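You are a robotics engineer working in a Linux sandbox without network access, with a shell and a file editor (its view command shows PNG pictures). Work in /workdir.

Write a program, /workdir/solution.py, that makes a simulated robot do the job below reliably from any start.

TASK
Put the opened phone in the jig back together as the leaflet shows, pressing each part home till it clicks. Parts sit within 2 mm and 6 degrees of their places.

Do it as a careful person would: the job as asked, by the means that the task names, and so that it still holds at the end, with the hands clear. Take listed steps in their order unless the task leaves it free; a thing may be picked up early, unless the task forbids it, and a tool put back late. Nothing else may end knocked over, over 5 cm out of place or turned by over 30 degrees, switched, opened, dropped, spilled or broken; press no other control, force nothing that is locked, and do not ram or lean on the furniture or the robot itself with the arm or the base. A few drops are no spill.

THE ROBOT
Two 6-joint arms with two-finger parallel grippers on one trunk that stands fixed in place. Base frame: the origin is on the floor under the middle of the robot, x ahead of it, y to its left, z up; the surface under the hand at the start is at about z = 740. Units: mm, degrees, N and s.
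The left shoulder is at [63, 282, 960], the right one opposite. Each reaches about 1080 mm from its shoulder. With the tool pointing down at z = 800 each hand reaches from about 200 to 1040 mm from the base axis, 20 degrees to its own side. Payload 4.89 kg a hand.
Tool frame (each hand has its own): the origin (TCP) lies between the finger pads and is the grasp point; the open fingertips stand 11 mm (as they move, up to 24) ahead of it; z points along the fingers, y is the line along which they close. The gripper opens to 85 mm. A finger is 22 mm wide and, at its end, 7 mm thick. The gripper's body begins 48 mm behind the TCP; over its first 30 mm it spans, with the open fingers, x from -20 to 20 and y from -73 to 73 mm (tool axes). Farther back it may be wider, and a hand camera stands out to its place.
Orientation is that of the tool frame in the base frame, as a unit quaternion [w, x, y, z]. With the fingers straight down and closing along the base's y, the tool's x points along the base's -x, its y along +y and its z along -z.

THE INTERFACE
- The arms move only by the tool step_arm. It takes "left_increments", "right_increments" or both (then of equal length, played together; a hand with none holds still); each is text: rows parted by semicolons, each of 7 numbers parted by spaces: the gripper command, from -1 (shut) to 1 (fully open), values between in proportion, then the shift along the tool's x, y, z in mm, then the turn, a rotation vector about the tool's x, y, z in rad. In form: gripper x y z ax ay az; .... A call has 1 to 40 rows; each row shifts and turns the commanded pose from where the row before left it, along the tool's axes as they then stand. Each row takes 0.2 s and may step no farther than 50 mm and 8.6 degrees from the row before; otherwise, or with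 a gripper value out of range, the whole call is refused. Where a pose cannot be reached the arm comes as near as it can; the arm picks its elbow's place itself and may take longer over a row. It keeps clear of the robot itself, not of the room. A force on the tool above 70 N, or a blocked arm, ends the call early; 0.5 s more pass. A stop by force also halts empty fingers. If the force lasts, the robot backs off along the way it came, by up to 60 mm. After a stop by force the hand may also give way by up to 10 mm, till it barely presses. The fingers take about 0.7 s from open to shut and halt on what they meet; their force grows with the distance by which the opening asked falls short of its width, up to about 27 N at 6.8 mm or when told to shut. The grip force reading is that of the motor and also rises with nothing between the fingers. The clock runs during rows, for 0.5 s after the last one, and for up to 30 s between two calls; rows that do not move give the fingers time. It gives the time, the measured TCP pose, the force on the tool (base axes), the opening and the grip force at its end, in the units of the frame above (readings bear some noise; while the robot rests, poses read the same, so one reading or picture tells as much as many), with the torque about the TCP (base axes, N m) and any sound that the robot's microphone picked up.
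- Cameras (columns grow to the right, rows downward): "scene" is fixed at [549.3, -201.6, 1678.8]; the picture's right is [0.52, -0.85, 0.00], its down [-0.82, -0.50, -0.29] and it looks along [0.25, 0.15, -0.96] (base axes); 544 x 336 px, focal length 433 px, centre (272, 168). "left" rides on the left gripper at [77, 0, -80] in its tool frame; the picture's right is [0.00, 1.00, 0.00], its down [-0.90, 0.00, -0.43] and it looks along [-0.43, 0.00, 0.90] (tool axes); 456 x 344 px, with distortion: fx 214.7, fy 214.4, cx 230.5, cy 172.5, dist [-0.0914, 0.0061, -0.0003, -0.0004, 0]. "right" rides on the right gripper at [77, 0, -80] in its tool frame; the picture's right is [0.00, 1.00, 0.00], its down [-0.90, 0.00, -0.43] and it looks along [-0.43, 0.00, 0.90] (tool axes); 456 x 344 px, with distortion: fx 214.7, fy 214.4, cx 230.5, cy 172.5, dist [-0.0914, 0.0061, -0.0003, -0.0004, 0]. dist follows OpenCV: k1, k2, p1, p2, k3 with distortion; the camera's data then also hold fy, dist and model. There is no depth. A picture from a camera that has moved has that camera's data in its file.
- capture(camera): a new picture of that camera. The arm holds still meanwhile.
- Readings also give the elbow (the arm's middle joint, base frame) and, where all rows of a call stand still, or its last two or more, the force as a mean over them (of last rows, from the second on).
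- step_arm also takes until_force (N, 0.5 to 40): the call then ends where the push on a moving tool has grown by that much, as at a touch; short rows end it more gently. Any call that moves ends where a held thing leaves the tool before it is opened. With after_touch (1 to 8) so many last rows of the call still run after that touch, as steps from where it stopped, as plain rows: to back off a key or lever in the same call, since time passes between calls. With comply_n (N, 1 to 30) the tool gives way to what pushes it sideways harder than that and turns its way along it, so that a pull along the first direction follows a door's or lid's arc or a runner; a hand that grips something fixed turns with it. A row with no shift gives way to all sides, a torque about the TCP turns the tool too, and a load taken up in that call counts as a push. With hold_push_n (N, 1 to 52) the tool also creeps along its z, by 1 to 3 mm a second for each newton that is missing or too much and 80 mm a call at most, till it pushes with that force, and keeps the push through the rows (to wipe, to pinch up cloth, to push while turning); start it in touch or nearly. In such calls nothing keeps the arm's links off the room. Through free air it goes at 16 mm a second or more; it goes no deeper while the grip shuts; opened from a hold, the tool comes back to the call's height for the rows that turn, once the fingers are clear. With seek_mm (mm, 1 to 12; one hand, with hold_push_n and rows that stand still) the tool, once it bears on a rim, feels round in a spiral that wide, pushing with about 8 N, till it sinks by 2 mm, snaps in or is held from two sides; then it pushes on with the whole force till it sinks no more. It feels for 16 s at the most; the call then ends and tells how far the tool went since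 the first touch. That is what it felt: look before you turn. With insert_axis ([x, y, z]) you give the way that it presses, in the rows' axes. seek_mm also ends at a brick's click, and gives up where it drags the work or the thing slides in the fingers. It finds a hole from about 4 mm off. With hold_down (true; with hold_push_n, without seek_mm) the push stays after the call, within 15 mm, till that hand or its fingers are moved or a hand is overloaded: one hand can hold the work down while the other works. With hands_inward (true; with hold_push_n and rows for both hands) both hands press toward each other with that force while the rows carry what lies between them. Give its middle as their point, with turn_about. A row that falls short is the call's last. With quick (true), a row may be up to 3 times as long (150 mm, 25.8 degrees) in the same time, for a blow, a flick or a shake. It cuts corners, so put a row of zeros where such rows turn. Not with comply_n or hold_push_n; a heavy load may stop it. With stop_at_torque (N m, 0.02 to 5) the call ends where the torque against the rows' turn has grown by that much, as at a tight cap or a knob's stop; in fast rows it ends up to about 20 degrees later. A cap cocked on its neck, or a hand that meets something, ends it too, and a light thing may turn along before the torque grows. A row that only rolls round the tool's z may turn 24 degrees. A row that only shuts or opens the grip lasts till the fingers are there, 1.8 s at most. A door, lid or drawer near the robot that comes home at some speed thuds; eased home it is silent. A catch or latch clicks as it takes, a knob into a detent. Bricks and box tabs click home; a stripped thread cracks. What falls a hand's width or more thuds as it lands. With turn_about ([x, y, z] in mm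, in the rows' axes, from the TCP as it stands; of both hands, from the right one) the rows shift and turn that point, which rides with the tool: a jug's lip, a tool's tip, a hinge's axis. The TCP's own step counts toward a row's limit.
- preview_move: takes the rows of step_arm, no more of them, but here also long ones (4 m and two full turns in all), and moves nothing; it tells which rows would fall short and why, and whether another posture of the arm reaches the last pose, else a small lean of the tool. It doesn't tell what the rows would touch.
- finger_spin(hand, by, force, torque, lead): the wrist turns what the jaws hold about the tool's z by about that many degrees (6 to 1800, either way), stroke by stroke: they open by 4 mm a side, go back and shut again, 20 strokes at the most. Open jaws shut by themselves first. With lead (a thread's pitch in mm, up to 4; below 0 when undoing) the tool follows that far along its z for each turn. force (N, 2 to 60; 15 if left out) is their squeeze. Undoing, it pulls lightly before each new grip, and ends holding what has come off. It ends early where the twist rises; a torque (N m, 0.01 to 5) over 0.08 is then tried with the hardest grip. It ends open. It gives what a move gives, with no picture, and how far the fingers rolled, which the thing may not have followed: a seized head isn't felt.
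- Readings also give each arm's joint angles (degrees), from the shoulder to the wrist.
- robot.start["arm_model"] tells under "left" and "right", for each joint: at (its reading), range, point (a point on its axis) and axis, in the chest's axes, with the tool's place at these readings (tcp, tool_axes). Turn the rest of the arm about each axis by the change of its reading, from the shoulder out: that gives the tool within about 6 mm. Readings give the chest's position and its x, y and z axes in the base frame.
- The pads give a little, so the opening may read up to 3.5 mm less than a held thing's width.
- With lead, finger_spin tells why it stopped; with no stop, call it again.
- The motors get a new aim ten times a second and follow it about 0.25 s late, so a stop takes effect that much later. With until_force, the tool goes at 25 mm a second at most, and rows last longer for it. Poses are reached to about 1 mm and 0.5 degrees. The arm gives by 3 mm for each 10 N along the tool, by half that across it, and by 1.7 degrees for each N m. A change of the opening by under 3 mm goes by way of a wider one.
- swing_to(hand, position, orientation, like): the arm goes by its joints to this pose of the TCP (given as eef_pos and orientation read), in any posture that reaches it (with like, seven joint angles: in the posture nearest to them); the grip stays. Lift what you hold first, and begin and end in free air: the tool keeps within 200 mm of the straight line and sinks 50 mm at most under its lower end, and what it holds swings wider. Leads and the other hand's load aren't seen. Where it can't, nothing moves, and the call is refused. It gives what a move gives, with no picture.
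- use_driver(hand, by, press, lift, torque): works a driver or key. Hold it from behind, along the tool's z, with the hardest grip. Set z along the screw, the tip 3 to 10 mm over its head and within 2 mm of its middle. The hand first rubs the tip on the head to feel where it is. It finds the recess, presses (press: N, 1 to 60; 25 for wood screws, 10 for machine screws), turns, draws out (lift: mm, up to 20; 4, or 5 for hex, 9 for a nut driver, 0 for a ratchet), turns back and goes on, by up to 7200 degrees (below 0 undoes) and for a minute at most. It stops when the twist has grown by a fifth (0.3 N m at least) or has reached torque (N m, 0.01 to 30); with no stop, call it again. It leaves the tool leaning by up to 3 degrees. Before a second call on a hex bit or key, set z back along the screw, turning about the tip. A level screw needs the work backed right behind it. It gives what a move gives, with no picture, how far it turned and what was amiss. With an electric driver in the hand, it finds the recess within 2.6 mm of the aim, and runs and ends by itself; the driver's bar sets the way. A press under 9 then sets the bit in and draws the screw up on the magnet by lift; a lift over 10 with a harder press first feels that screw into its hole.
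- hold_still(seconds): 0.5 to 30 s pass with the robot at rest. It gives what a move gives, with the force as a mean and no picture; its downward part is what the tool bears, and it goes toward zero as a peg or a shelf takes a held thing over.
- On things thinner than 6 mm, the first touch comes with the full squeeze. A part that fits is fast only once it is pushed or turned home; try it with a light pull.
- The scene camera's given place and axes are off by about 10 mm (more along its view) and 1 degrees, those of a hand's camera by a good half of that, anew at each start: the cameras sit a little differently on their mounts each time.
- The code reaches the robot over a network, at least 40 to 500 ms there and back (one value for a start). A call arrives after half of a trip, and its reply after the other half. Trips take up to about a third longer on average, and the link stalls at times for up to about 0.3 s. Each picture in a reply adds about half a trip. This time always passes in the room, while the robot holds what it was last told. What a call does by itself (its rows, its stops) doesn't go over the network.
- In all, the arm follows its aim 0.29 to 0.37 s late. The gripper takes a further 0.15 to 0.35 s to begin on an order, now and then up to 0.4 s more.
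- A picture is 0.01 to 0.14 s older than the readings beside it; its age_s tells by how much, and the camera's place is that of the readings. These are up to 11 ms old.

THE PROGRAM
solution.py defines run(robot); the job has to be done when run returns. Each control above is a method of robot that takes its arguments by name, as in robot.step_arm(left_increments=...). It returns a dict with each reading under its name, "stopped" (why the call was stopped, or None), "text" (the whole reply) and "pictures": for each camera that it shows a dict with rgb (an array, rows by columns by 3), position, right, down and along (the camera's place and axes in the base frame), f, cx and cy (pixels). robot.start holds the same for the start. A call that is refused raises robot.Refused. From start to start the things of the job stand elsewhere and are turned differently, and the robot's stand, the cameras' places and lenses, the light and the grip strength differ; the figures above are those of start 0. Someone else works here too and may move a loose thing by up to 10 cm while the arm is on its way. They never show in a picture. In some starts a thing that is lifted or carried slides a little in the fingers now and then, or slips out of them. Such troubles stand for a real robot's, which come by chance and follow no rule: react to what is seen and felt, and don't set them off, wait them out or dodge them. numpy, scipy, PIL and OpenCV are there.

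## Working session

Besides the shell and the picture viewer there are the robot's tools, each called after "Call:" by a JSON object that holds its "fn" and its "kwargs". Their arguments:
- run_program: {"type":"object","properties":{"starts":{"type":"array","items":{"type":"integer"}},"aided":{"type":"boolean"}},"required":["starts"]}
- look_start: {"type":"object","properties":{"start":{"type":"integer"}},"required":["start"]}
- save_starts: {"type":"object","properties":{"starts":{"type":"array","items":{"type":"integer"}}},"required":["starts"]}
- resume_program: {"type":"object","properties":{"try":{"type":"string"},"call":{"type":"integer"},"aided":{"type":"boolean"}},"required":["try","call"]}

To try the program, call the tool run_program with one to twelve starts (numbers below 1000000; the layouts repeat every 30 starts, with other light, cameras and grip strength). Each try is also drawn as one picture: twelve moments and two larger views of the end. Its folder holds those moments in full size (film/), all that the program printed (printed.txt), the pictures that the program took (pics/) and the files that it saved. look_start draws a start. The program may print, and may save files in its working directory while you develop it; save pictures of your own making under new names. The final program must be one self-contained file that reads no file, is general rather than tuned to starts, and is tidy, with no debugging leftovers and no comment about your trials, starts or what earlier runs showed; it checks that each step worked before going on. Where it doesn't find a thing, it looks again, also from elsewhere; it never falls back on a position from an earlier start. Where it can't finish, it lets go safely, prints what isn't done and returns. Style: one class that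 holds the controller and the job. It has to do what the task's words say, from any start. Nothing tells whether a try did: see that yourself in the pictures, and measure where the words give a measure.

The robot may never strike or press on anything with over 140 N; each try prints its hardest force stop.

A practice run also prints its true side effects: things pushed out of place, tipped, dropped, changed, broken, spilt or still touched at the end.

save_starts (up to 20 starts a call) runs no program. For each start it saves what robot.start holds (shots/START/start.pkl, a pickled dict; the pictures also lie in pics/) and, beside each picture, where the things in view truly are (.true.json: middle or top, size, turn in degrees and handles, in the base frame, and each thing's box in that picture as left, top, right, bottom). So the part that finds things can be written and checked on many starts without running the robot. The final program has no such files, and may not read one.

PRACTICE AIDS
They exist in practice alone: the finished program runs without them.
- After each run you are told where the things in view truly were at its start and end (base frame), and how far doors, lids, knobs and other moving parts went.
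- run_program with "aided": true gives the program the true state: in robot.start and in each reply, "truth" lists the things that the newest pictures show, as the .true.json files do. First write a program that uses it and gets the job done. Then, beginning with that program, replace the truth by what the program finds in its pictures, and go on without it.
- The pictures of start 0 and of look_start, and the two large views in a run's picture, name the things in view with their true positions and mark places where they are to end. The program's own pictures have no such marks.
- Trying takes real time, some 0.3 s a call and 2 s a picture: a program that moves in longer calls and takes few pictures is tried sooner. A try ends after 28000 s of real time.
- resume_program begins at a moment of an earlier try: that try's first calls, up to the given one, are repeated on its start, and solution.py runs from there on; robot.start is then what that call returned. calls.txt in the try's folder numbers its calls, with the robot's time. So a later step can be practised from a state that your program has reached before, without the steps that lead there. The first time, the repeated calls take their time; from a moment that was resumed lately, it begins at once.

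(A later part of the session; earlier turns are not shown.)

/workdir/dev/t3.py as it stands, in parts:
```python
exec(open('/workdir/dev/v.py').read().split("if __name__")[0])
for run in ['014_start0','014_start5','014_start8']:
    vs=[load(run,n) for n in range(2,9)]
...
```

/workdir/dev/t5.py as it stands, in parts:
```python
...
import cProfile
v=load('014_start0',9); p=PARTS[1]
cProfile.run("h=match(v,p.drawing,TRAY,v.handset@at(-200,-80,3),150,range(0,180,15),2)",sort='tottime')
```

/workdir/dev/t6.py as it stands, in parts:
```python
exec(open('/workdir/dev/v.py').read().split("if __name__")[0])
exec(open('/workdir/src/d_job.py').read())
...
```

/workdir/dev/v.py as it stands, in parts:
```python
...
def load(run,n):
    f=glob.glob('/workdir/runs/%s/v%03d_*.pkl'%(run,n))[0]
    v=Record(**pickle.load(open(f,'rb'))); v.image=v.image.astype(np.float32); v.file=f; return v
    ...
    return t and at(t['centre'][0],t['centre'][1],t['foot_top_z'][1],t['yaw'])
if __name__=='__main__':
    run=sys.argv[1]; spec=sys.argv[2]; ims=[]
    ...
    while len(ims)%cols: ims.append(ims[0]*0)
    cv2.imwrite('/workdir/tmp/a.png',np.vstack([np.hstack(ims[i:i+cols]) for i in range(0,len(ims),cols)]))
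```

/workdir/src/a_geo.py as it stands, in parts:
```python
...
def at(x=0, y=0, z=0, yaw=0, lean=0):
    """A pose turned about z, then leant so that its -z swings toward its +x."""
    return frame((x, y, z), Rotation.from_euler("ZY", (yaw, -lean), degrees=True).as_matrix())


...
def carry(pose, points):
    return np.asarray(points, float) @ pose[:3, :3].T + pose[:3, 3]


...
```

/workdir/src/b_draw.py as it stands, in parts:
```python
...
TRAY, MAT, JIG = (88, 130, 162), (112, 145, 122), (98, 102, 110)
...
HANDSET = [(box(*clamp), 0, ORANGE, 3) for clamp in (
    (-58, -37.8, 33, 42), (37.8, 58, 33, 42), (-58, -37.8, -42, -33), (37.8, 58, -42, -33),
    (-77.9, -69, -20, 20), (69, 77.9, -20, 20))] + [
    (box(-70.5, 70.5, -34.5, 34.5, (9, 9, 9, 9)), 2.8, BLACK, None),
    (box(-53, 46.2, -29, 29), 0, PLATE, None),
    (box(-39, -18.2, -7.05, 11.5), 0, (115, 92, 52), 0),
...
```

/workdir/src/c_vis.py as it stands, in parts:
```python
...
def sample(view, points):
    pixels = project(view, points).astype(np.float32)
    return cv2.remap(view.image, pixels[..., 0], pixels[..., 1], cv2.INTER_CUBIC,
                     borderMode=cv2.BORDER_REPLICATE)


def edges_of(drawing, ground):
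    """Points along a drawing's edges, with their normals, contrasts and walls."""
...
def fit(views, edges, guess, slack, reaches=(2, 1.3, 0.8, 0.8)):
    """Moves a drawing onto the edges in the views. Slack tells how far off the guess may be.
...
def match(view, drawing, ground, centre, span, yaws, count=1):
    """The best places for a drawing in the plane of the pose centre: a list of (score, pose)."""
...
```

```bash
cd /workdir; python3 dev/sum.py 020
```

```text
#### 020_start1
calibrated right [-2.28 -2.51  6.48] [ 0.44 -0.38  0.27] sd 0.26 7 [0.91 0.53 0.15] handset [-0.38  0.05  0.23 -0.32] t 32.8
  survey 13 5 t 58.8
small camera m0.63 q0.89 sunk 1.3 g4 right 8 yaw -28 lean 0 7.8 11.5 hand[-0.2 0.48 0.39] tilt1 | q0.82 est [-0.38 -0.17 0.26] true [-0.59 0.12 0.32]
earpiece     m0.69 q0.93 sunk -0.0 g0 right 14 yaw -27 lean 0 13.9 11.6 hand[-0.18 0.31 0.28] tilt5 | q1.00 est [-0.17 -0.1 -1.61] true [-0.1 0.35 -1.68]
port board   m0.72 q0.89 sunk 0.0 g0 right 14 yaw 45 lean 0 14.2 8.6 hand[-0.46 -0.73 0.44] tilt20 | q0.85 est [0.36 0.1 -1.73] true [0.44 0.02 -1.68]
== coin motor t 215.2 v 31
  measured m0.75 q0.98 sunk -0.0 g0 [170.23  71.98   2.76   0.  ] true [-0.11 -0.33  1.32] tilt 0 z [0. 3.]
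  gripped right 10 yaw 19 lean 0 [-0.4   0.71  0.26] op 10.0 9.3 true [-0.14  0.02 27.55] tilt 7 z [0. 5.]
  over [-0.83  1.    8.06  0.24] low 7.1 op 10.0/9.2 true [-0.32 -0.49 28.08] tilt 7 z [ 9. 13.]
  releasing [-0.51  0.36  5.06  0.24] low 4.1 op 10.0/9.5
  released [-0.46  0.15  5.26  0.24] low 4.3 op 15.6/0.6
  inspected m0.65 q0.92 [-2.83 -0.16 -0.  ] true [-3.26 -0.21 32.32] tilt 5 z [1. 5.]
  blocked coin motor [ 0.81 -0.31  5.12]
  gripped right 10 yaw 26 lean 20 [1.59 1.13 4.34] op 7.8 3.3 true [ 1.37  0.74 56.36] tilt 20 z [-1.  7.]
  LOST at [56.42 22.08 35.77 70.89] 7.1 0.1
      true [55.15 20.8  35.32] tilt 5 z [1. 5.]
  measured m0.75 q1.00 sunk -2.6 g5 [54.93 20.91  5.18  0.01] true [ 0.35 -0.09 35.29] tilt 5 z [1. 5.]
  blocked coin motor [-0.54 -1.11  3.24]
  gripped right 10 yaw 25 lean 20 [1.04 2.78 1.48] op 7.7 3.1 true [ 1.38  0.81 59.61] tilt 29 z [-1.  8.]
  LOST at [56.21 22.29 35.17 70.67] 6.3 0.0
      true [54.44 21.5  40.32] tilt 21 z [-1.  7.]
  measured m0.68 q0.87 sunk -1.2 g5 [54.78 22.12  3.97 -0.06] true [-0.23 -0.65 40.2 ] tilt 21 z [-1.  7.]
  blocked coin motor [-0.84  0.29  4.15]
  gripped right 10 yaw 25 lean 20 [0.32 1.47 3.45] op 8.4 3.3 true [ 1.63 -0.69 59.56] tilt 21 z [-1.  7.]
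  LOST at [55.64 23.13 35.67 70.63] 7.0 0.1
      true [55.15 22.21 40.32] tilt 19 z [-1.  7.]
  measured m0.69 q0.93 sunk 0.0 g5 [55.28 22.33  3.57 -0.07] true [-0.06 -0.14 40.21] tilt 19 z [-1.  7.]
  blocked coin motor [-0.29  0.03  4.45]
  gripped right 10 yaw 25 lean 20 [0.78 2.51 3.6 ] op 7.7 2.8 true [ 2.59 -0.18 59.61] tilt 19 z [-1.  7.]
  LOST at [55.63 23.42 35.47 70.79] 6.9 0.0
      true [57.98 20.81 37.32] tilt 0 z [1. 4.]
  measured m0.73 q1.00 sunk -1.2 g5 [57.95 21.52  4.06 -0.01] true [ 0.06 -0.73 37.32] tilt 0 z [1. 4.]
   HEARD ['snap'] t 394.6
  pressed [ 0.28 -1.89] low 2.6 op 0.1/19.9
  inspected m0.67 q0.92 [ 0.3  0.7 -0. ] true [ 0.27  0.52 37.32] tilt 0 z [0. 3.]
  done coin motor True
main board   m0.66 q0.95 sunk 0.0 g4 right 56 yaw 63 lean 0 56.1 10.8 hand[-0.41 -0.11 0.18] tilt1 | q0.83 est [-0.07 -0.06 0.25] true [0.57 -0.05 0.32]
small can    m0.67 q1.00 sunk -1.2 g4 right 13 yaw 62 lean 0 12.8 15.4 hand[0.23 -0.42 0.08] tilt1 | q1.00 est [0.02 -0.02 -0.23] true [0.56 -0.22 0.07]
large can    m0.69 q1.00 sunk 0.0 g4 right 22 yaw 62 lean 0 21.8 13.8 hand[-0.45 -0.58 0.33] tilt0 | q1.00 est [-0.47 0.38 -0.13] true [-0.47 -0.35 0.07]
large camera m0.66 q0.91 sunk -1.3 g0 right 11 yaw -28 lean 0 10.8 14.6 hand[0.13 0.08 0.28] tilt2 | q0.92 est [-0.59 -0.48 0.1] true [-0.27 -0.74 0.07]
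sim card     m0.82 q0.90 sunk 0.4 g2 right 22 yaw 45 lean 6 22.3 11.0 hand[0.02 0.67 0.14] tilt2 | q0.66 est [-0.46 0.32 -2.07] true [-0.12 0.54 -1.93]
camera cover m0.61 q0.71 sunk 0.0 g0 right 30 yaw 63 lean 0 29.6 11.5 hand[0.38 0.26 0.44] tilt3 | q0.98 est [0.06 -0.14 1.13] true [0.2 -0.31 1.32]
loudspeaker  m0.78 q0.97 sunk 0.0 g0 right 18 yaw 45 lean 0 17.7 10.8 hand[-0.19 0.45 0.23] tilt5 | q0.96 est [0.45 0.22 0.3] true [0.8 -0.4 0.32]
battery      m0.76 q1.00 sunk 0.0 g4 right 44 yaw -45 lean 0 43.9 11.1 hand[-0.03 0.38 0.18] tilt0 | q1.00 est [0.09 0.48 -0.0] true [0.16 0.02 0.32]
back cover   m0.65 q0.79 sunk 0.0 g2 right 68 yaw -44 lean 0 68.0 10.9 hand[0.19 -0.1 -0.46] tilt1 | q0.81 est [-0.38 0.41 -0.1] true [0.11 0.69 0.32]
#### 020_start17
calibrated right [-0.67 -1.36  5.25] [0.02 0.13 0.59] sd 0.22 7 [1.04 0.3  0.15] handset [-0.23 -0.04  0.15 -0.48] t 30.5
  survey 13 5 t 55.5
small camera m0.61 q0.83 sunk 0.9 g4 right 8 yaw 118 lean 0 7.9 13.5 hand[-0.5 0.38 -0.46] tilt2 | q0.87 est [-0.94 -0.34 -0.66] true [-0.09 -0.66 0.48]
earpiece     m0.71 q0.88 sunk -1.1 g0 right 14 yaw 118 lean 0 14.0 14.5 hand[-0.1 -0.4 -0.46] tilt2 | q1.00 est [-0.74 -0.83 0.39] true [-0.24 -1.15 0.48]
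port board   m0.70 q0.86 sunk 0.0 g0 right 14 yaw 53 lean 0 14.1 13.6 hand[0.22 0.07 0.59] tilt4 T | q0.82 est [1.05 0.58 -0.18] true [1.0 0.98 1.48]
coin motor   m0.78 q1.00 sunk -0.5 g0 right 10 yaw 20 lean 0 10.0 17.8 hand[0.43 -0.17 0] tilt2 | q0.95 est [-0.57 0.95 -0.0] true [0.05 0.76 0]
main board   m0.69 q0.94 sunk 0.0 g4 right 56 yaw 28 lean 0 55.9 13.2 hand[0.1 -0.18 0.39] tilt1 T | q0.79 est [-0.36 -0.21 -0.39] true [-0.29 -0.69 -0.52]
small can    m0.63 q0.98 sunk -1.0 g4 right 13 yaw 28 lean 0 13.0 13.7 hand[-0.13 0.35 0.06] tilt1 | q0.98 est [0.08 -0.19 0.19] true [0.24 0.15 -0.13]
large can    m0.66 q1.00 sunk 0.4 g4 right 22 yaw 27 lean 0 22.1 13.6 hand[0.55 -0.39 -0.2] tilt6 | q1.00 est [0.03 -0.22 -1.02] true [0.14 0.33 -1.13]
large camera m0.67 q0.80 sunk 0.8 g4 left 11 yaw 118 lean 0 11.1 13.6 hand[1.08 0.31 -0.1] tilt4 | q0.86 est [-0.2 -0.23 -2.11] true [0.52 -0.32 -3.04]
sim card     m0.83 q0.96 sunk -1.0 g2 right 15 yaw -37 lean 0 15.1 14.2 hand[-0.5 0.32 -0.2] tilt1 | q0.67 est [-0.04 0.15 0.6] true [0.18 0.6 0.96]
camera cover m0.57 q0.59 sunk -0.0 g0 right 30 yaw 28 lean 0 29.5 11.8 hand[-0.51 0.13 -0.41] tilt0 | q0.98 est [-0.25 0.1 -0.2] true [-0.01 -0.34 -0.43]
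loudspeaker  m0.76 q0.96 sunk -0.0 g0 right 18 yaw 53 lean 0 17.4 10.5 hand[-0.22 -0.0 -0.3] tilt1 | q0.93 est [0.18 0.56 -0.57] true [0.59 0.05 -0.43]
battery      m0.74 q0.96 sunk -0.0 g0 right 44 yaw -37 lean 0 43.9 12.3 hand[0.22 0.45 0.28] tilt0 T | q1.00 est [0.29 0.27 -0.14] true [0.69 -0.4 0.57]
== back cover t 700.4 v 92
  measured m0.53 q0.55 sunk -0.0 g2 [ 83.89 157.45   6.87   2.67] true [0.03 0.55 0.9 ] tilt 0 z [3. 8.]
  survey 1 1 t 719.5
  measured m0.53 q0.55 sunk 2.2 g2 [ 83.86 157.62   6.85   2.64] true [0.05 0.39 0.93] tilt 0 z [3. 8.]
  survey 1 5 t 738.1
  measured m0.53 q0.51 sunk 2.3 g2 [ 83.78 157.81   6.8    2.64] true [0.12 0.19 0.94] tilt 0 z [3. 8.]
  survey 1 9 t 773.3
  measured m0.52 q0.53 sunk 2.7 g2 [ 83.88 157.73   6.81   2.61] true [0.03 0.28 0.97] tilt 0 z [3. 8.]
Not done: the back cover was not found
end
#### 020_start2
calibrated right [-4.57  1.24  5.46] [-0.23 -0.4  -0.21] sd 0.13 7 [0.75 0.56 0.23] handset [-0.01 -0.01  0.06 -0.21] t 33.5
  survey 13 5 t 59.9
small camera m0.65 q0.88 sunk 1.6 g0 right 8 yaw 113 lean 0 8.1 26.8 hand[-0.24 0.29 -0.61] tilt3 | q0.84 est [-0.74 0.47 -0.82] true [-0.93 0.29 1.21]
earpiece     m0.70 q0.96 sunk -0.7 g0 right 14 yaw 113 lean 0 14.1 11.8 hand[-0.45 -0.14 0.18] tilt5 | q1.00 est [-0.5 -0.17 -0.05] true [-1.17 -0.19 0.21]
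port board   m0.72 q0.83 sunk 0.0 g0 right 14 yaw 47 lean 0 13.9 9.9 hand[-0.62 -0.16 0.33] tilt3 | q0.93 est [0.21 0.73 0.23] true [-0.66 0.67 0.21]
coin motor   m0.72 q0.99 sunk -0.2 g4 right 10 yaw 20 lean 10 10.0 8.8 hand[0.13 0.66 0] tilt2 | q1.00 est [-0.28 -0.25 0.0] true [-0.76 -0.25 0]
main board   m0.69 q0.88 sunk -2.1 g4 right 56 yaw 23 lean 0 55.9 9.7 hand[-0.35 0.04 0.28] tilt1 T | q0.79 est [-0.25 0.09 0.58] true [-0.51 -0.69 0.21]
small can    m0.67 q1.00 sunk 0.5 g4 right 13 yaw 23 lean 0 12.7 11.9 hand[0.27 -0.06 -0.39] tilt1 T | q1.00 est [-0.07 -0.11 -0.09] true [0.24 -0.01 0.64]
large can    m0.69 q0.98 sunk 0.0 g4 right 22 yaw 23 lean 0 22.1 11.5 hand[-0.34 -0.22 -0.39] tilt2 | q1.00 est [-0.18 -0.4 3.66] true [-0.54 -0.31 3.64]
large camera m0.69 q0.95 sunk -1.3 g0 right 11 yaw 113 lean 0 11.1 12.1 hand[-0.77 0.17 -0.33] tilt1 | q0.98 est [-0.34 -0.03 -0.24] true [0.25 0.17 -0.36]
sim card     m0.80 q0.83 sunk 0.2 g4 right 22 yaw 48 lean 20 22.0 13.1 hand[0.09 -0.0 0.06] tilt2 | q0.67 est [-0.41 0.18 -0.19] true [-0.42 0.58 0.64]
camera cover m0.61 q0.69 sunk 2.5 g0 right 30 yaw 23 lean 0 29.4 10.4 hand[0.1 0.07 -0.18] tilt1 | q0.99 est [-0.44 -0.01 0.03] true [-0.17 -0.16 0.21]
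loudspeaker  m0.77 q0.81 sunk 0.0 g0 right 18 yaw 48 lean 0 17.8 8.7 hand[-0.24 0.18 0.08] tilt5 T | q0.93 est [0.27 0.63 0.13] true [0.43 0.96 0.21]
battery      m0.74 q0.98 sunk -0.0 g4 right 44 yaw -42 lean 0 43.9 10.0 hand[0.22 -0.26 0.39] tilt0 T | q1.00 est [0.28 -0.3 -0.15] true [-0.23 0.03 0.21]
back cover   m0.64 q0.62 sunk -0.6 g2 right 68 yaw 128 lean 0 67.8 12.0 hand[-0.13 -0.08 -0.08] tilt0 | q0.82 est [-0.77 0.33 -0.25] true [-0.96 0.03 0.21]
#### 020_start3
calibrated right [1.12 3.67 1.12] [0.13 0.32 0.54] sd 0.19 7 [0.05 0.95 0.13] handset [-0.07 -0.23  0.08  0.05] t 37.1
  survey 13 5 t 66.2
small camera m0.69 q0.89 sunk 1.5 g0 right 8 yaw -36 lean 0 8.4 33.1 hand[-0.04 0.22 0.28] tilt5 | q0.94 est [-0.72 0.74 5.17] true [-0.79 0.79 8.95]
earpiece     m0.68 q0.88 sunk 0.0 g0 right 14 yaw -37 lean 0 14.0 12.2 hand[-0.14 -0.09 -0.08] tilt1 | q1.00 est [-1.06 0.49 0.84] true [-1.12 0.32 0.95]
port board   m0.73 q0.86 sunk 0.0 g0 right 14 yaw 58 lean 0 13.9 10.0 hand[0.05 0.68 0.97] tilt0 T | q0.89 est [0.35 -0.29 1.27] true [0.07 -0.08 0.95]
coin motor   m0.76 q0.92 sunk -0.6 g0 right 10 yaw 21 lean 0 10.1 12.7 hand[-0.65 0.12 0] tilt1 T | q1.00 est [0.36 0.2 -0.0] true [0.1 0.42 0]
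main board   m0.64 q0.87 sunk -2.4 g4 right 56 yaw 52 lean 0 56.1 9.6 hand[-0.27 -0.02 -0.08] tilt0 | q0.69 est [-0.18 0.55 0.4] true [-0.45 -0.44 -0.05]
small can    m0.65 q0.86 sunk -0.0 g4 right 13 yaw 52 lean 0 13.3 12.6 hand[0.12 0.11 -0.39] tilt5 | q1.00 est [0.26 -0.04 1.82] true [0.19 -0.16 0.54]
large can    m0.69 q0.89 sunk 0.0 g4 right 22 yaw 52 lean 0 22.1 12.6 hand[-0.1 -0.33 -0.54] tilt1 | q1.00 est [0.54 -0.3 0.34] true [0.19 0.21 0.54]
large camera m0.64 q0.91 sunk -0.0 g0 right 11 yaw -38 lean 0 11.1 11.0 hand[0.5 -0.03 -0.44] tilt2 | q0.92 est [0.49 -0.11 -0.18] true [0.24 0.02 -0.46]
sim card     m0.81 q0.93 sunk 0.0 g4 right 22 yaw 58 lean 6 22.2 12.6 hand[0.04 0.52 0.53] tilt2 | q0.73 est [0.04 0.19 -1.19] true [-0.46 0.4 -0.46]
camera cover m0.60 q0.99 sunk 0.0 g2 right 30 yaw 52 lean 0 29.6 10.7 hand[-0.02 0.74 0.08] tilt2 | q0.95 est [-0.26 0.5 0.06] true [-0.12 0.31 -0.05]
loudspeaker  m0.77 q0.99 sunk -0.0 g0 right 18 yaw 58 lean 0 17.5 9.8 hand[-0.57 0.01 -0.03] tilt1 | q0.87 est [0.08 0.11 -0.38] true [-0.22 0.21 -1.05]
battery      m0.74 q1.00 sunk 0.0 g4 right 44 yaw -32 lean 0 43.8 10.8 hand[-0.18 -0.76 0.18] tilt0 | q0.99 est [-0.21 0.31 -0.05] true [-0.21 0.16 -0.05]
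== back cover t 824.7 v 85
  measured m0.64 q0.53 sunk -3.8 g2 [-47.03 112.52   6.71   6.91] true [0.28 0.18 0.04] tilt 0 z [3. 8.]
  survey 1 1 t 835.2
  measured m0.64 q0.53 sunk 0.0 g2 [-46.93 112.34   6.84   7.18] true [ 0.22  0.37 -0.23] tilt 0 z [3. 8.]
  survey 1 5 t 864.2
  measured m0.65 q0.54 sunk 3.9 g2 [-46.72 112.29   6.31   7.04] true [ 0.01  0.45 -0.09] tilt 0 z [3. 8.]
  survey 1 9 t 925.4
  measured m0.63 q0.59 sunk -0.0 g2 [-46.82 112.26   6.84   7.12] true [ 0.11  0.47 -0.17] tilt 0 z [3. 8.]
  gripped right 68 yaw -38 lean 0 [ 0.15  0.25 -0.06] op 67.9 10.9 true [ 0.01  0.25 -0.19] tilt 0 z [3. 8.]
  over [ 0.33 -0.13  7.04 -0.34] low 9.7 op 67.9/11.1 true [-0.53 -0.32  0.28] tilt 0 z [10. 15.]
  releasing [ 0.11 -0.2   1.14  0.17] low 3.8 op 67.9/11.4
  released [ 0.11 -0.2   1.14  0.17] low 5.1 op 72.2/0.0
  inspected m0.69 q0.81 [-0.02 -0.29  0.24] true [-0.2  -0.45 -0.05] tilt 0 z [4. 9.]
   HEARD ['snap'] t 993.1
  pressed [-1.47  1.54] low 7.2 op 0.0/33.7
  inspected m0.66 q0.79 [-0.26  0.16  0.1 ] true [-0.2  -0.45 -0.05] tilt 0 z [3. 8.]
  done back cover True
end
#### 020_start4
calibrated right [-5.59  0.67  8.27] [0.5  0.4  1.05] sd 0.19 7 [ 1.28 -0.19  0.16] handset [-0.15 -0.06  0.17 -1.03] t 31.7
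  survey 13 5 t 58.2
small camera m0.61 q0.76 sunk 2.9 g0 right 8 yaw 120 lean 0 8.1 31.5 hand[-0.31 -0.02 -0.2] tilt11 | q0.88 est [-1.41 -0.22 1.82] true [-1.04 -0.53 5.03]
earpiece     m0.71 q0.94 sunk 0.7 g0 right 14 yaw 120 lean 0 14.0 11.6 hand[-0.33 0.46 -0.1] tilt2 | q1.00 est [-1.02 -1.01 -2.46] true [-1.03 -1.02 -1.97]
== port board t 182.1 v 25
  measured m0.72 q0.85 sunk -0.6 g0 [241.54  43.72   1.11  -8.45] true [0.08 0.33 1.48] tilt 0 z [0. 3.]
  gripped right 14 yaw 36 lean 0 [-0.09 -0.15 -0.31] op 13.9 11.5 true [-0.15  0.32 -0.64] tilt 8 z [0. 5.]
  over [-0.84  0.26 12.71 -0.03] low 9.3 op 13.9/10.8 true [-0.26 -0.87  0.06] tilt 7 z [12. 17.]
  touched [ 0.09 -0.76  8.01 -0.07] low 4.6 op 13.9/10.8
  releasing [-0.36  0.65  9.01 -0.07] low 5.6 op 13.9/11.2
  released [-0.36  0.65  9.01 -0.07] low 5.7 op 19.0/0.0
  inspected m0.63 q0.85 [-0.76  0.91  3.72] true [0.3  0.83 5.03] tilt 1 z [1. 5.]
  pressed [-0.27  0.96] low 2.8 op 0.1/33.4
   HEARD ['snap'] t 251.9
  pressed [-0.39 -8.09] low 1.4 op 0.1/33.6
  inspected m0.64 q0.86 [-0.01  1.32  1.81] true [0.99 1.55 3.03] tilt 0 z [0. 4.]
  done port board True
coin motor   m0.71 q0.94 sunk -0.8 g4 right 10 yaw 20 lean 14 9.9 9.9 hand[0.54 0.0 0] tilt5 | q0.95 est [-1.0 1.15 0.0] true [-0.23 1.32 0]
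main board   m0.67 q0.93 sunk 0.0 g4 right 56 yaw 30 lean 0 56.2 10.6 hand[0.18 0.68 0.05] tilt0 T | q0.82 est [-0.37 -0.61 -0.52] true [-0.36 -0.72 0.03]
small can    m0.66 q1.00 sunk 0.0 g4 right 13 yaw 29 lean 0 13.2 11.2 hand[0.39 -0.5 0.1] tilt2 | q1.00 est [0.14 -0.49 -1.34] true [1.11 -0.63 -0.45]
large can    m0.70 q1.00 sunk 0.5 g4 right 22 yaw 29 lean 0 22.1 11.4 hand[-0.13 -0.69 -0.43] tilt0 | q1.00 est [0.07 0.28 -0.99] true [-0.11 0.5 -0.45]
large camera m0.70 q0.81 sunk 0.4 g0 right 11 yaw 119 lean 0 11.2 13.2 hand[-1.19 0.13 -0.33] tilt2 | q0.90 est [0.13 -0.41 0.12] true [0.52 -0.45 1.55]
sim card     m0.79 q0.65 sunk 0.4 g4 right 22 yaw 36 lean 20 21.9 11.0 hand[0.21 0.33 0.22] tilt4 | q0.66 est [0.12 0.04 -1.05] true [1.06 0.01 0.55]
camera cover m0.58 q0.64 sunk 1.2 g0 right 30 yaw 30 lean 0 29.5 9.7 hand[-0.06 0.13 -0.05] tilt2 | q0.99 est [-0.11 -0.92 0.9] true [-0.03 -0.84 2.03]
loudspeaker  m0.77 q0.80 sunk -0.5 g0 right 18 yaw 36 lean 0 17.5 8.3 hand[0.38 0.2 -0.16] tilt3 | q0.97 est [0.29 1.21 -0.34] true [1.26 1.14 0.03]
== battery t 695.4 v 79
  measured m0.73 q0.92 sunk -0.6 g0 [201.1  -34.83   5.22 171.68] true [ 0.5  -0.26  1.35] tilt 0 z [0. 5.]
  gripped right 44 yaw 126 lean 0 [-0.34 -0.4  -0.1 ] op 44.0 10.4 true [0.59 0.05 0.1 ] tilt 0 z [0. 5.]
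   STOPPED stopped in row 19 (right hand): the held thing left the tool; the commanded pose is now the measured one
  LOST at [ 69.67 -14.71  37.53  48.09] 40.9 0.0
      true [ 93.52 -15.91  52.03] tilt 18 z [-13.  12.]
  measured m0.11 q0.20 sunk -20.8 g5 [199.81 -45.64  25.99 171.62] true [ 109.48  -13.92 -119.59] tilt 18 z [-13.  12.]
  survey 1 1 t 737.4
  measured m0.48 q0.77 sunk -0.0 g3 [ 95.25 -15.28   3.47  47.79] true [-1.7   0.17  4.51] tilt 18 z [-13.  12.]
  blocked battery [ 0.34 -0.21  4.94]
  gripped right 44 yaw 2 lean 20 [0.63 2.05 2.21] op 41.1 2.2 true [-1.63 -2.41  4.06] tilt 18 z [-13.  12.]
  LOST at [ 96.81 -13.8   31.33  47.54] 40.6 0.1
      true [ 95.66 -16.58  54.03] tilt 17 z [-13.  12.]
  measured m0.48 q0.75 sunk 0.5 g3 [ 97.62 -16.82   3.21  49.6 ] true [-1.18  1.    4.64] tilt 17 z [-13.  12.]
  blocked battery [-0.09 -0.02  4.5 ]
  gripped right 44 yaw 4 lean 20 [ 1.9  -0.78 -1.48] op 40.3 0.2 true [-0.23 -2.7   6.36] tilt 15 z [-13.   9.]
  LOST at [ 99.36 -14.18  29.43  49.65] 40.3 0.1
      true [ 99.95 -19.33  56.03] tilt 15 z [-13.   9.]
  measured m0.48 q0.80 sunk 4.7 g3 [101.24 -18.88   0.3   52.08] true [-1.12  0.49  3.89] tilt 15 z [-13.   9.]
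  blocked battery [ 0.33 -0.52  4.32]
  gripped right 44 yaw 6 lean 20 [0.9  0.46 0.81] op 41.2 0.8 true [-0.56 -2.88  5.8 ] tilt 13 z [-13.   7.]
  LOST at [103.28 -15.88  27.33  52.08] 41.2 0.2
      true [102.8  -20.7   58.03] tilt 13 z [-13.   7.]
  measured m0.53 q0.93 sunk 3.9 g1 [104.26 -20.69   0.11  54.97] true [-0.26  0.67  1.58] tilt 13 z [-13.   7.]
  blocked battery [ 0.31 -0.51  4.21]
  gripped right 44 yaw 9 lean 20 [1.22 1.94 0.89] op 41.5 1.0 true [ 0.2  -1.07  3.32] tilt 13 z [-13.   7.]
  LOST at [104.33 -18.97  27.43  54.87] 41.1 0.1
      true [104.94 -21.37  58.03] tilt 13 z [-13.   7.]
  measured m0.54 q0.91 sunk 4.1 g3 [106.16 -20.84   0.04  55.35] true [-1.07  0.32  2.56] tilt 13 z [-13.   7.]
  blocked battery [0.07 0.   4.27]
  gripped right 44 yaw 10 lean 20 [1.7  1.2  0.47] op 41.6 1.7 true [-1.37 -1.77  2.43] tilt 12 z [-13.   7.]
  LOST at [107.91 -17.42  26.43  55.15] 41.1 0.0
      true [107.07 -22.03  57.03] tilt 12 z [-13.   6.]
  measured m0.53 q0.90 sunk 4.1 g3 [109.46 -22.03  -1.07  54.99] true [-1.46  1.58  2.21] tilt 12 z [-13.   6.]
  blocked battery [-0.24  0.15  5.18]
  gripped right 44 yaw 9 lean 20 [1.43 0.52 1.97] op 41.6 2.5 true [-1.88 -1.49  2.93] tilt 12 z [-13.   6.]
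  LOST at [111.28 -19.98  26.63  55.17] 41.0 0.2
      true [109.23 -24.12  60.03] tilt 12 z [-13.   6.]
  measured m0.55 q0.93 sunk 3.1 g3 [111.47 -24.06   0.63  57.75] true [-1.31  1.36  2.36] tilt 12 z [-13.   6.]
Not done: the battery did not click home
end
```

```bash
cd /workdir && cat > dev/avg.py <<'E'
exec(open('/workdir/dev/v.py').read().split("if __name__")[0])
edges=edges_of(HANDSET,JIG); px=0.125
xs=np.arange(-75,75,px); ys=np.arange(38,-38,-px); acc={}
for r in sorted(glob.glob('/workdir/runs/0[12][4-90]_start*')):
    r=r.split('/')[-1]
    if r<'014': continue
    for n in (2,3,7,8):
        v=load(r,n); H=v.handset
        h=match(v,HANDSET,JIG,H,30,range(-6,7,2))
        pose,share=fit([v],edges,h[0][1],(5,5,10,2,2,3),(3,2,2,1.3,.8,.8))
        g=carry(pose,np.stack([*np.meshgrid(xs,ys),np.full((len(ys),len(xs)),2.1)],-1))
        im=sample(v,g); im/=np.median(im[200:400,200:280],(0,1)); acc.setdefault(0,[]).append(im.astype(np.float16))
m=np.mean(acc[0],0,dtype=np.float32); print(len(acc[0])); np.save('tmp/avg.npy',m)
g=m.mean(2); g=g+1.5*(g-cv2.GaussianBlur(g,(0,0),6))
def crop(x0,x1):
    c=g[:,int((x0+75)/px):int((x1+75)/px)]; lo,hi=np.percentile(c[60:-60,60:-60],(1,80)); c=np.clip((c-lo)/(hi-lo)*200,0,255).astype(np.uint8)
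    c=cv2.cvtColor(cv2.resize(c,None,fx=1.75,fy=1.75),cv2.COLOR_GRAY2BGR); s=1.75/px
    for x in range(-75,75,5):
        if x0<=x<x1: cv2.line(c,(int((x-x0)*s),0),(int((x-x0)*s),15),(0,255,255)); cv2.putText(c,str(x),(int((x-x0)*s)-10,28),0,0.4,(0,255,255))
    for y in range(-35,36,5): cv2.line(c,(0,int((38-y)*s)),(15,int((38-y)*s)),(0,255,255)); cv2.putText(c,str(y),(17,int((38-y)*s)+4),0,0.4,(0,255,255))
    return c
cv2.imwrite('tmp/a.png',np.hstack([crop(-75,-48),crop(42,74)]))
E
timeout 550 python3 dev/avg.py
```

```text
52
```

View /workdir/tmp/a.png

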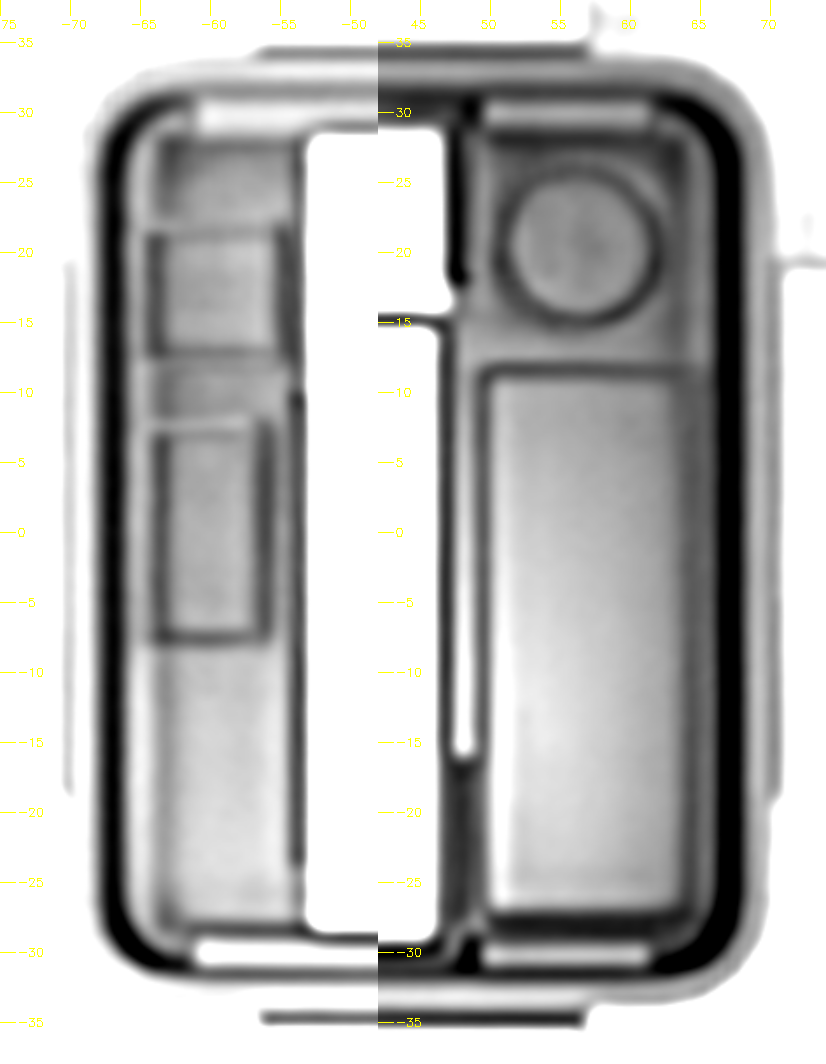

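```bash
cd /workdir && python3 - <<'E'
exec(open('/workdir/dev/v.py').read().split("if __name__")[0])
ims=[]
for r in ['014_start0','014_start5','014_start8','017_start5','020_start1','020_start2','020_start3','020_start4','020_start17']:
    v=load(r,19); px=0.125
    g=carry(v.handset@at(-60.2,17.2,3.5),np.stack([*np.meshgrid(np.arange(-12,12,px),np.arange(12,-12,-px)),np.zeros((192,192))],-1))
    im=sample(v,g); m=np.median(im[:,:140],(0,1)); im=np.clip(im/m*80,0,255).astype(np.uint8)[...,::-1].copy(); cv2.putText(im,r[4:]+' %d'%m[1],(2,12),0,0.45,(0,255,255)); ims.append(cv2.resize(im,None,fx=1.3,fy=1.3))
ims.append(ims[0]*0)
cv2.imwrite('tmp/a.png',np.vstack([np.hstack(ims[:5]),np.hstack(ims[5:])]))
E
```

```text
(no output)
```

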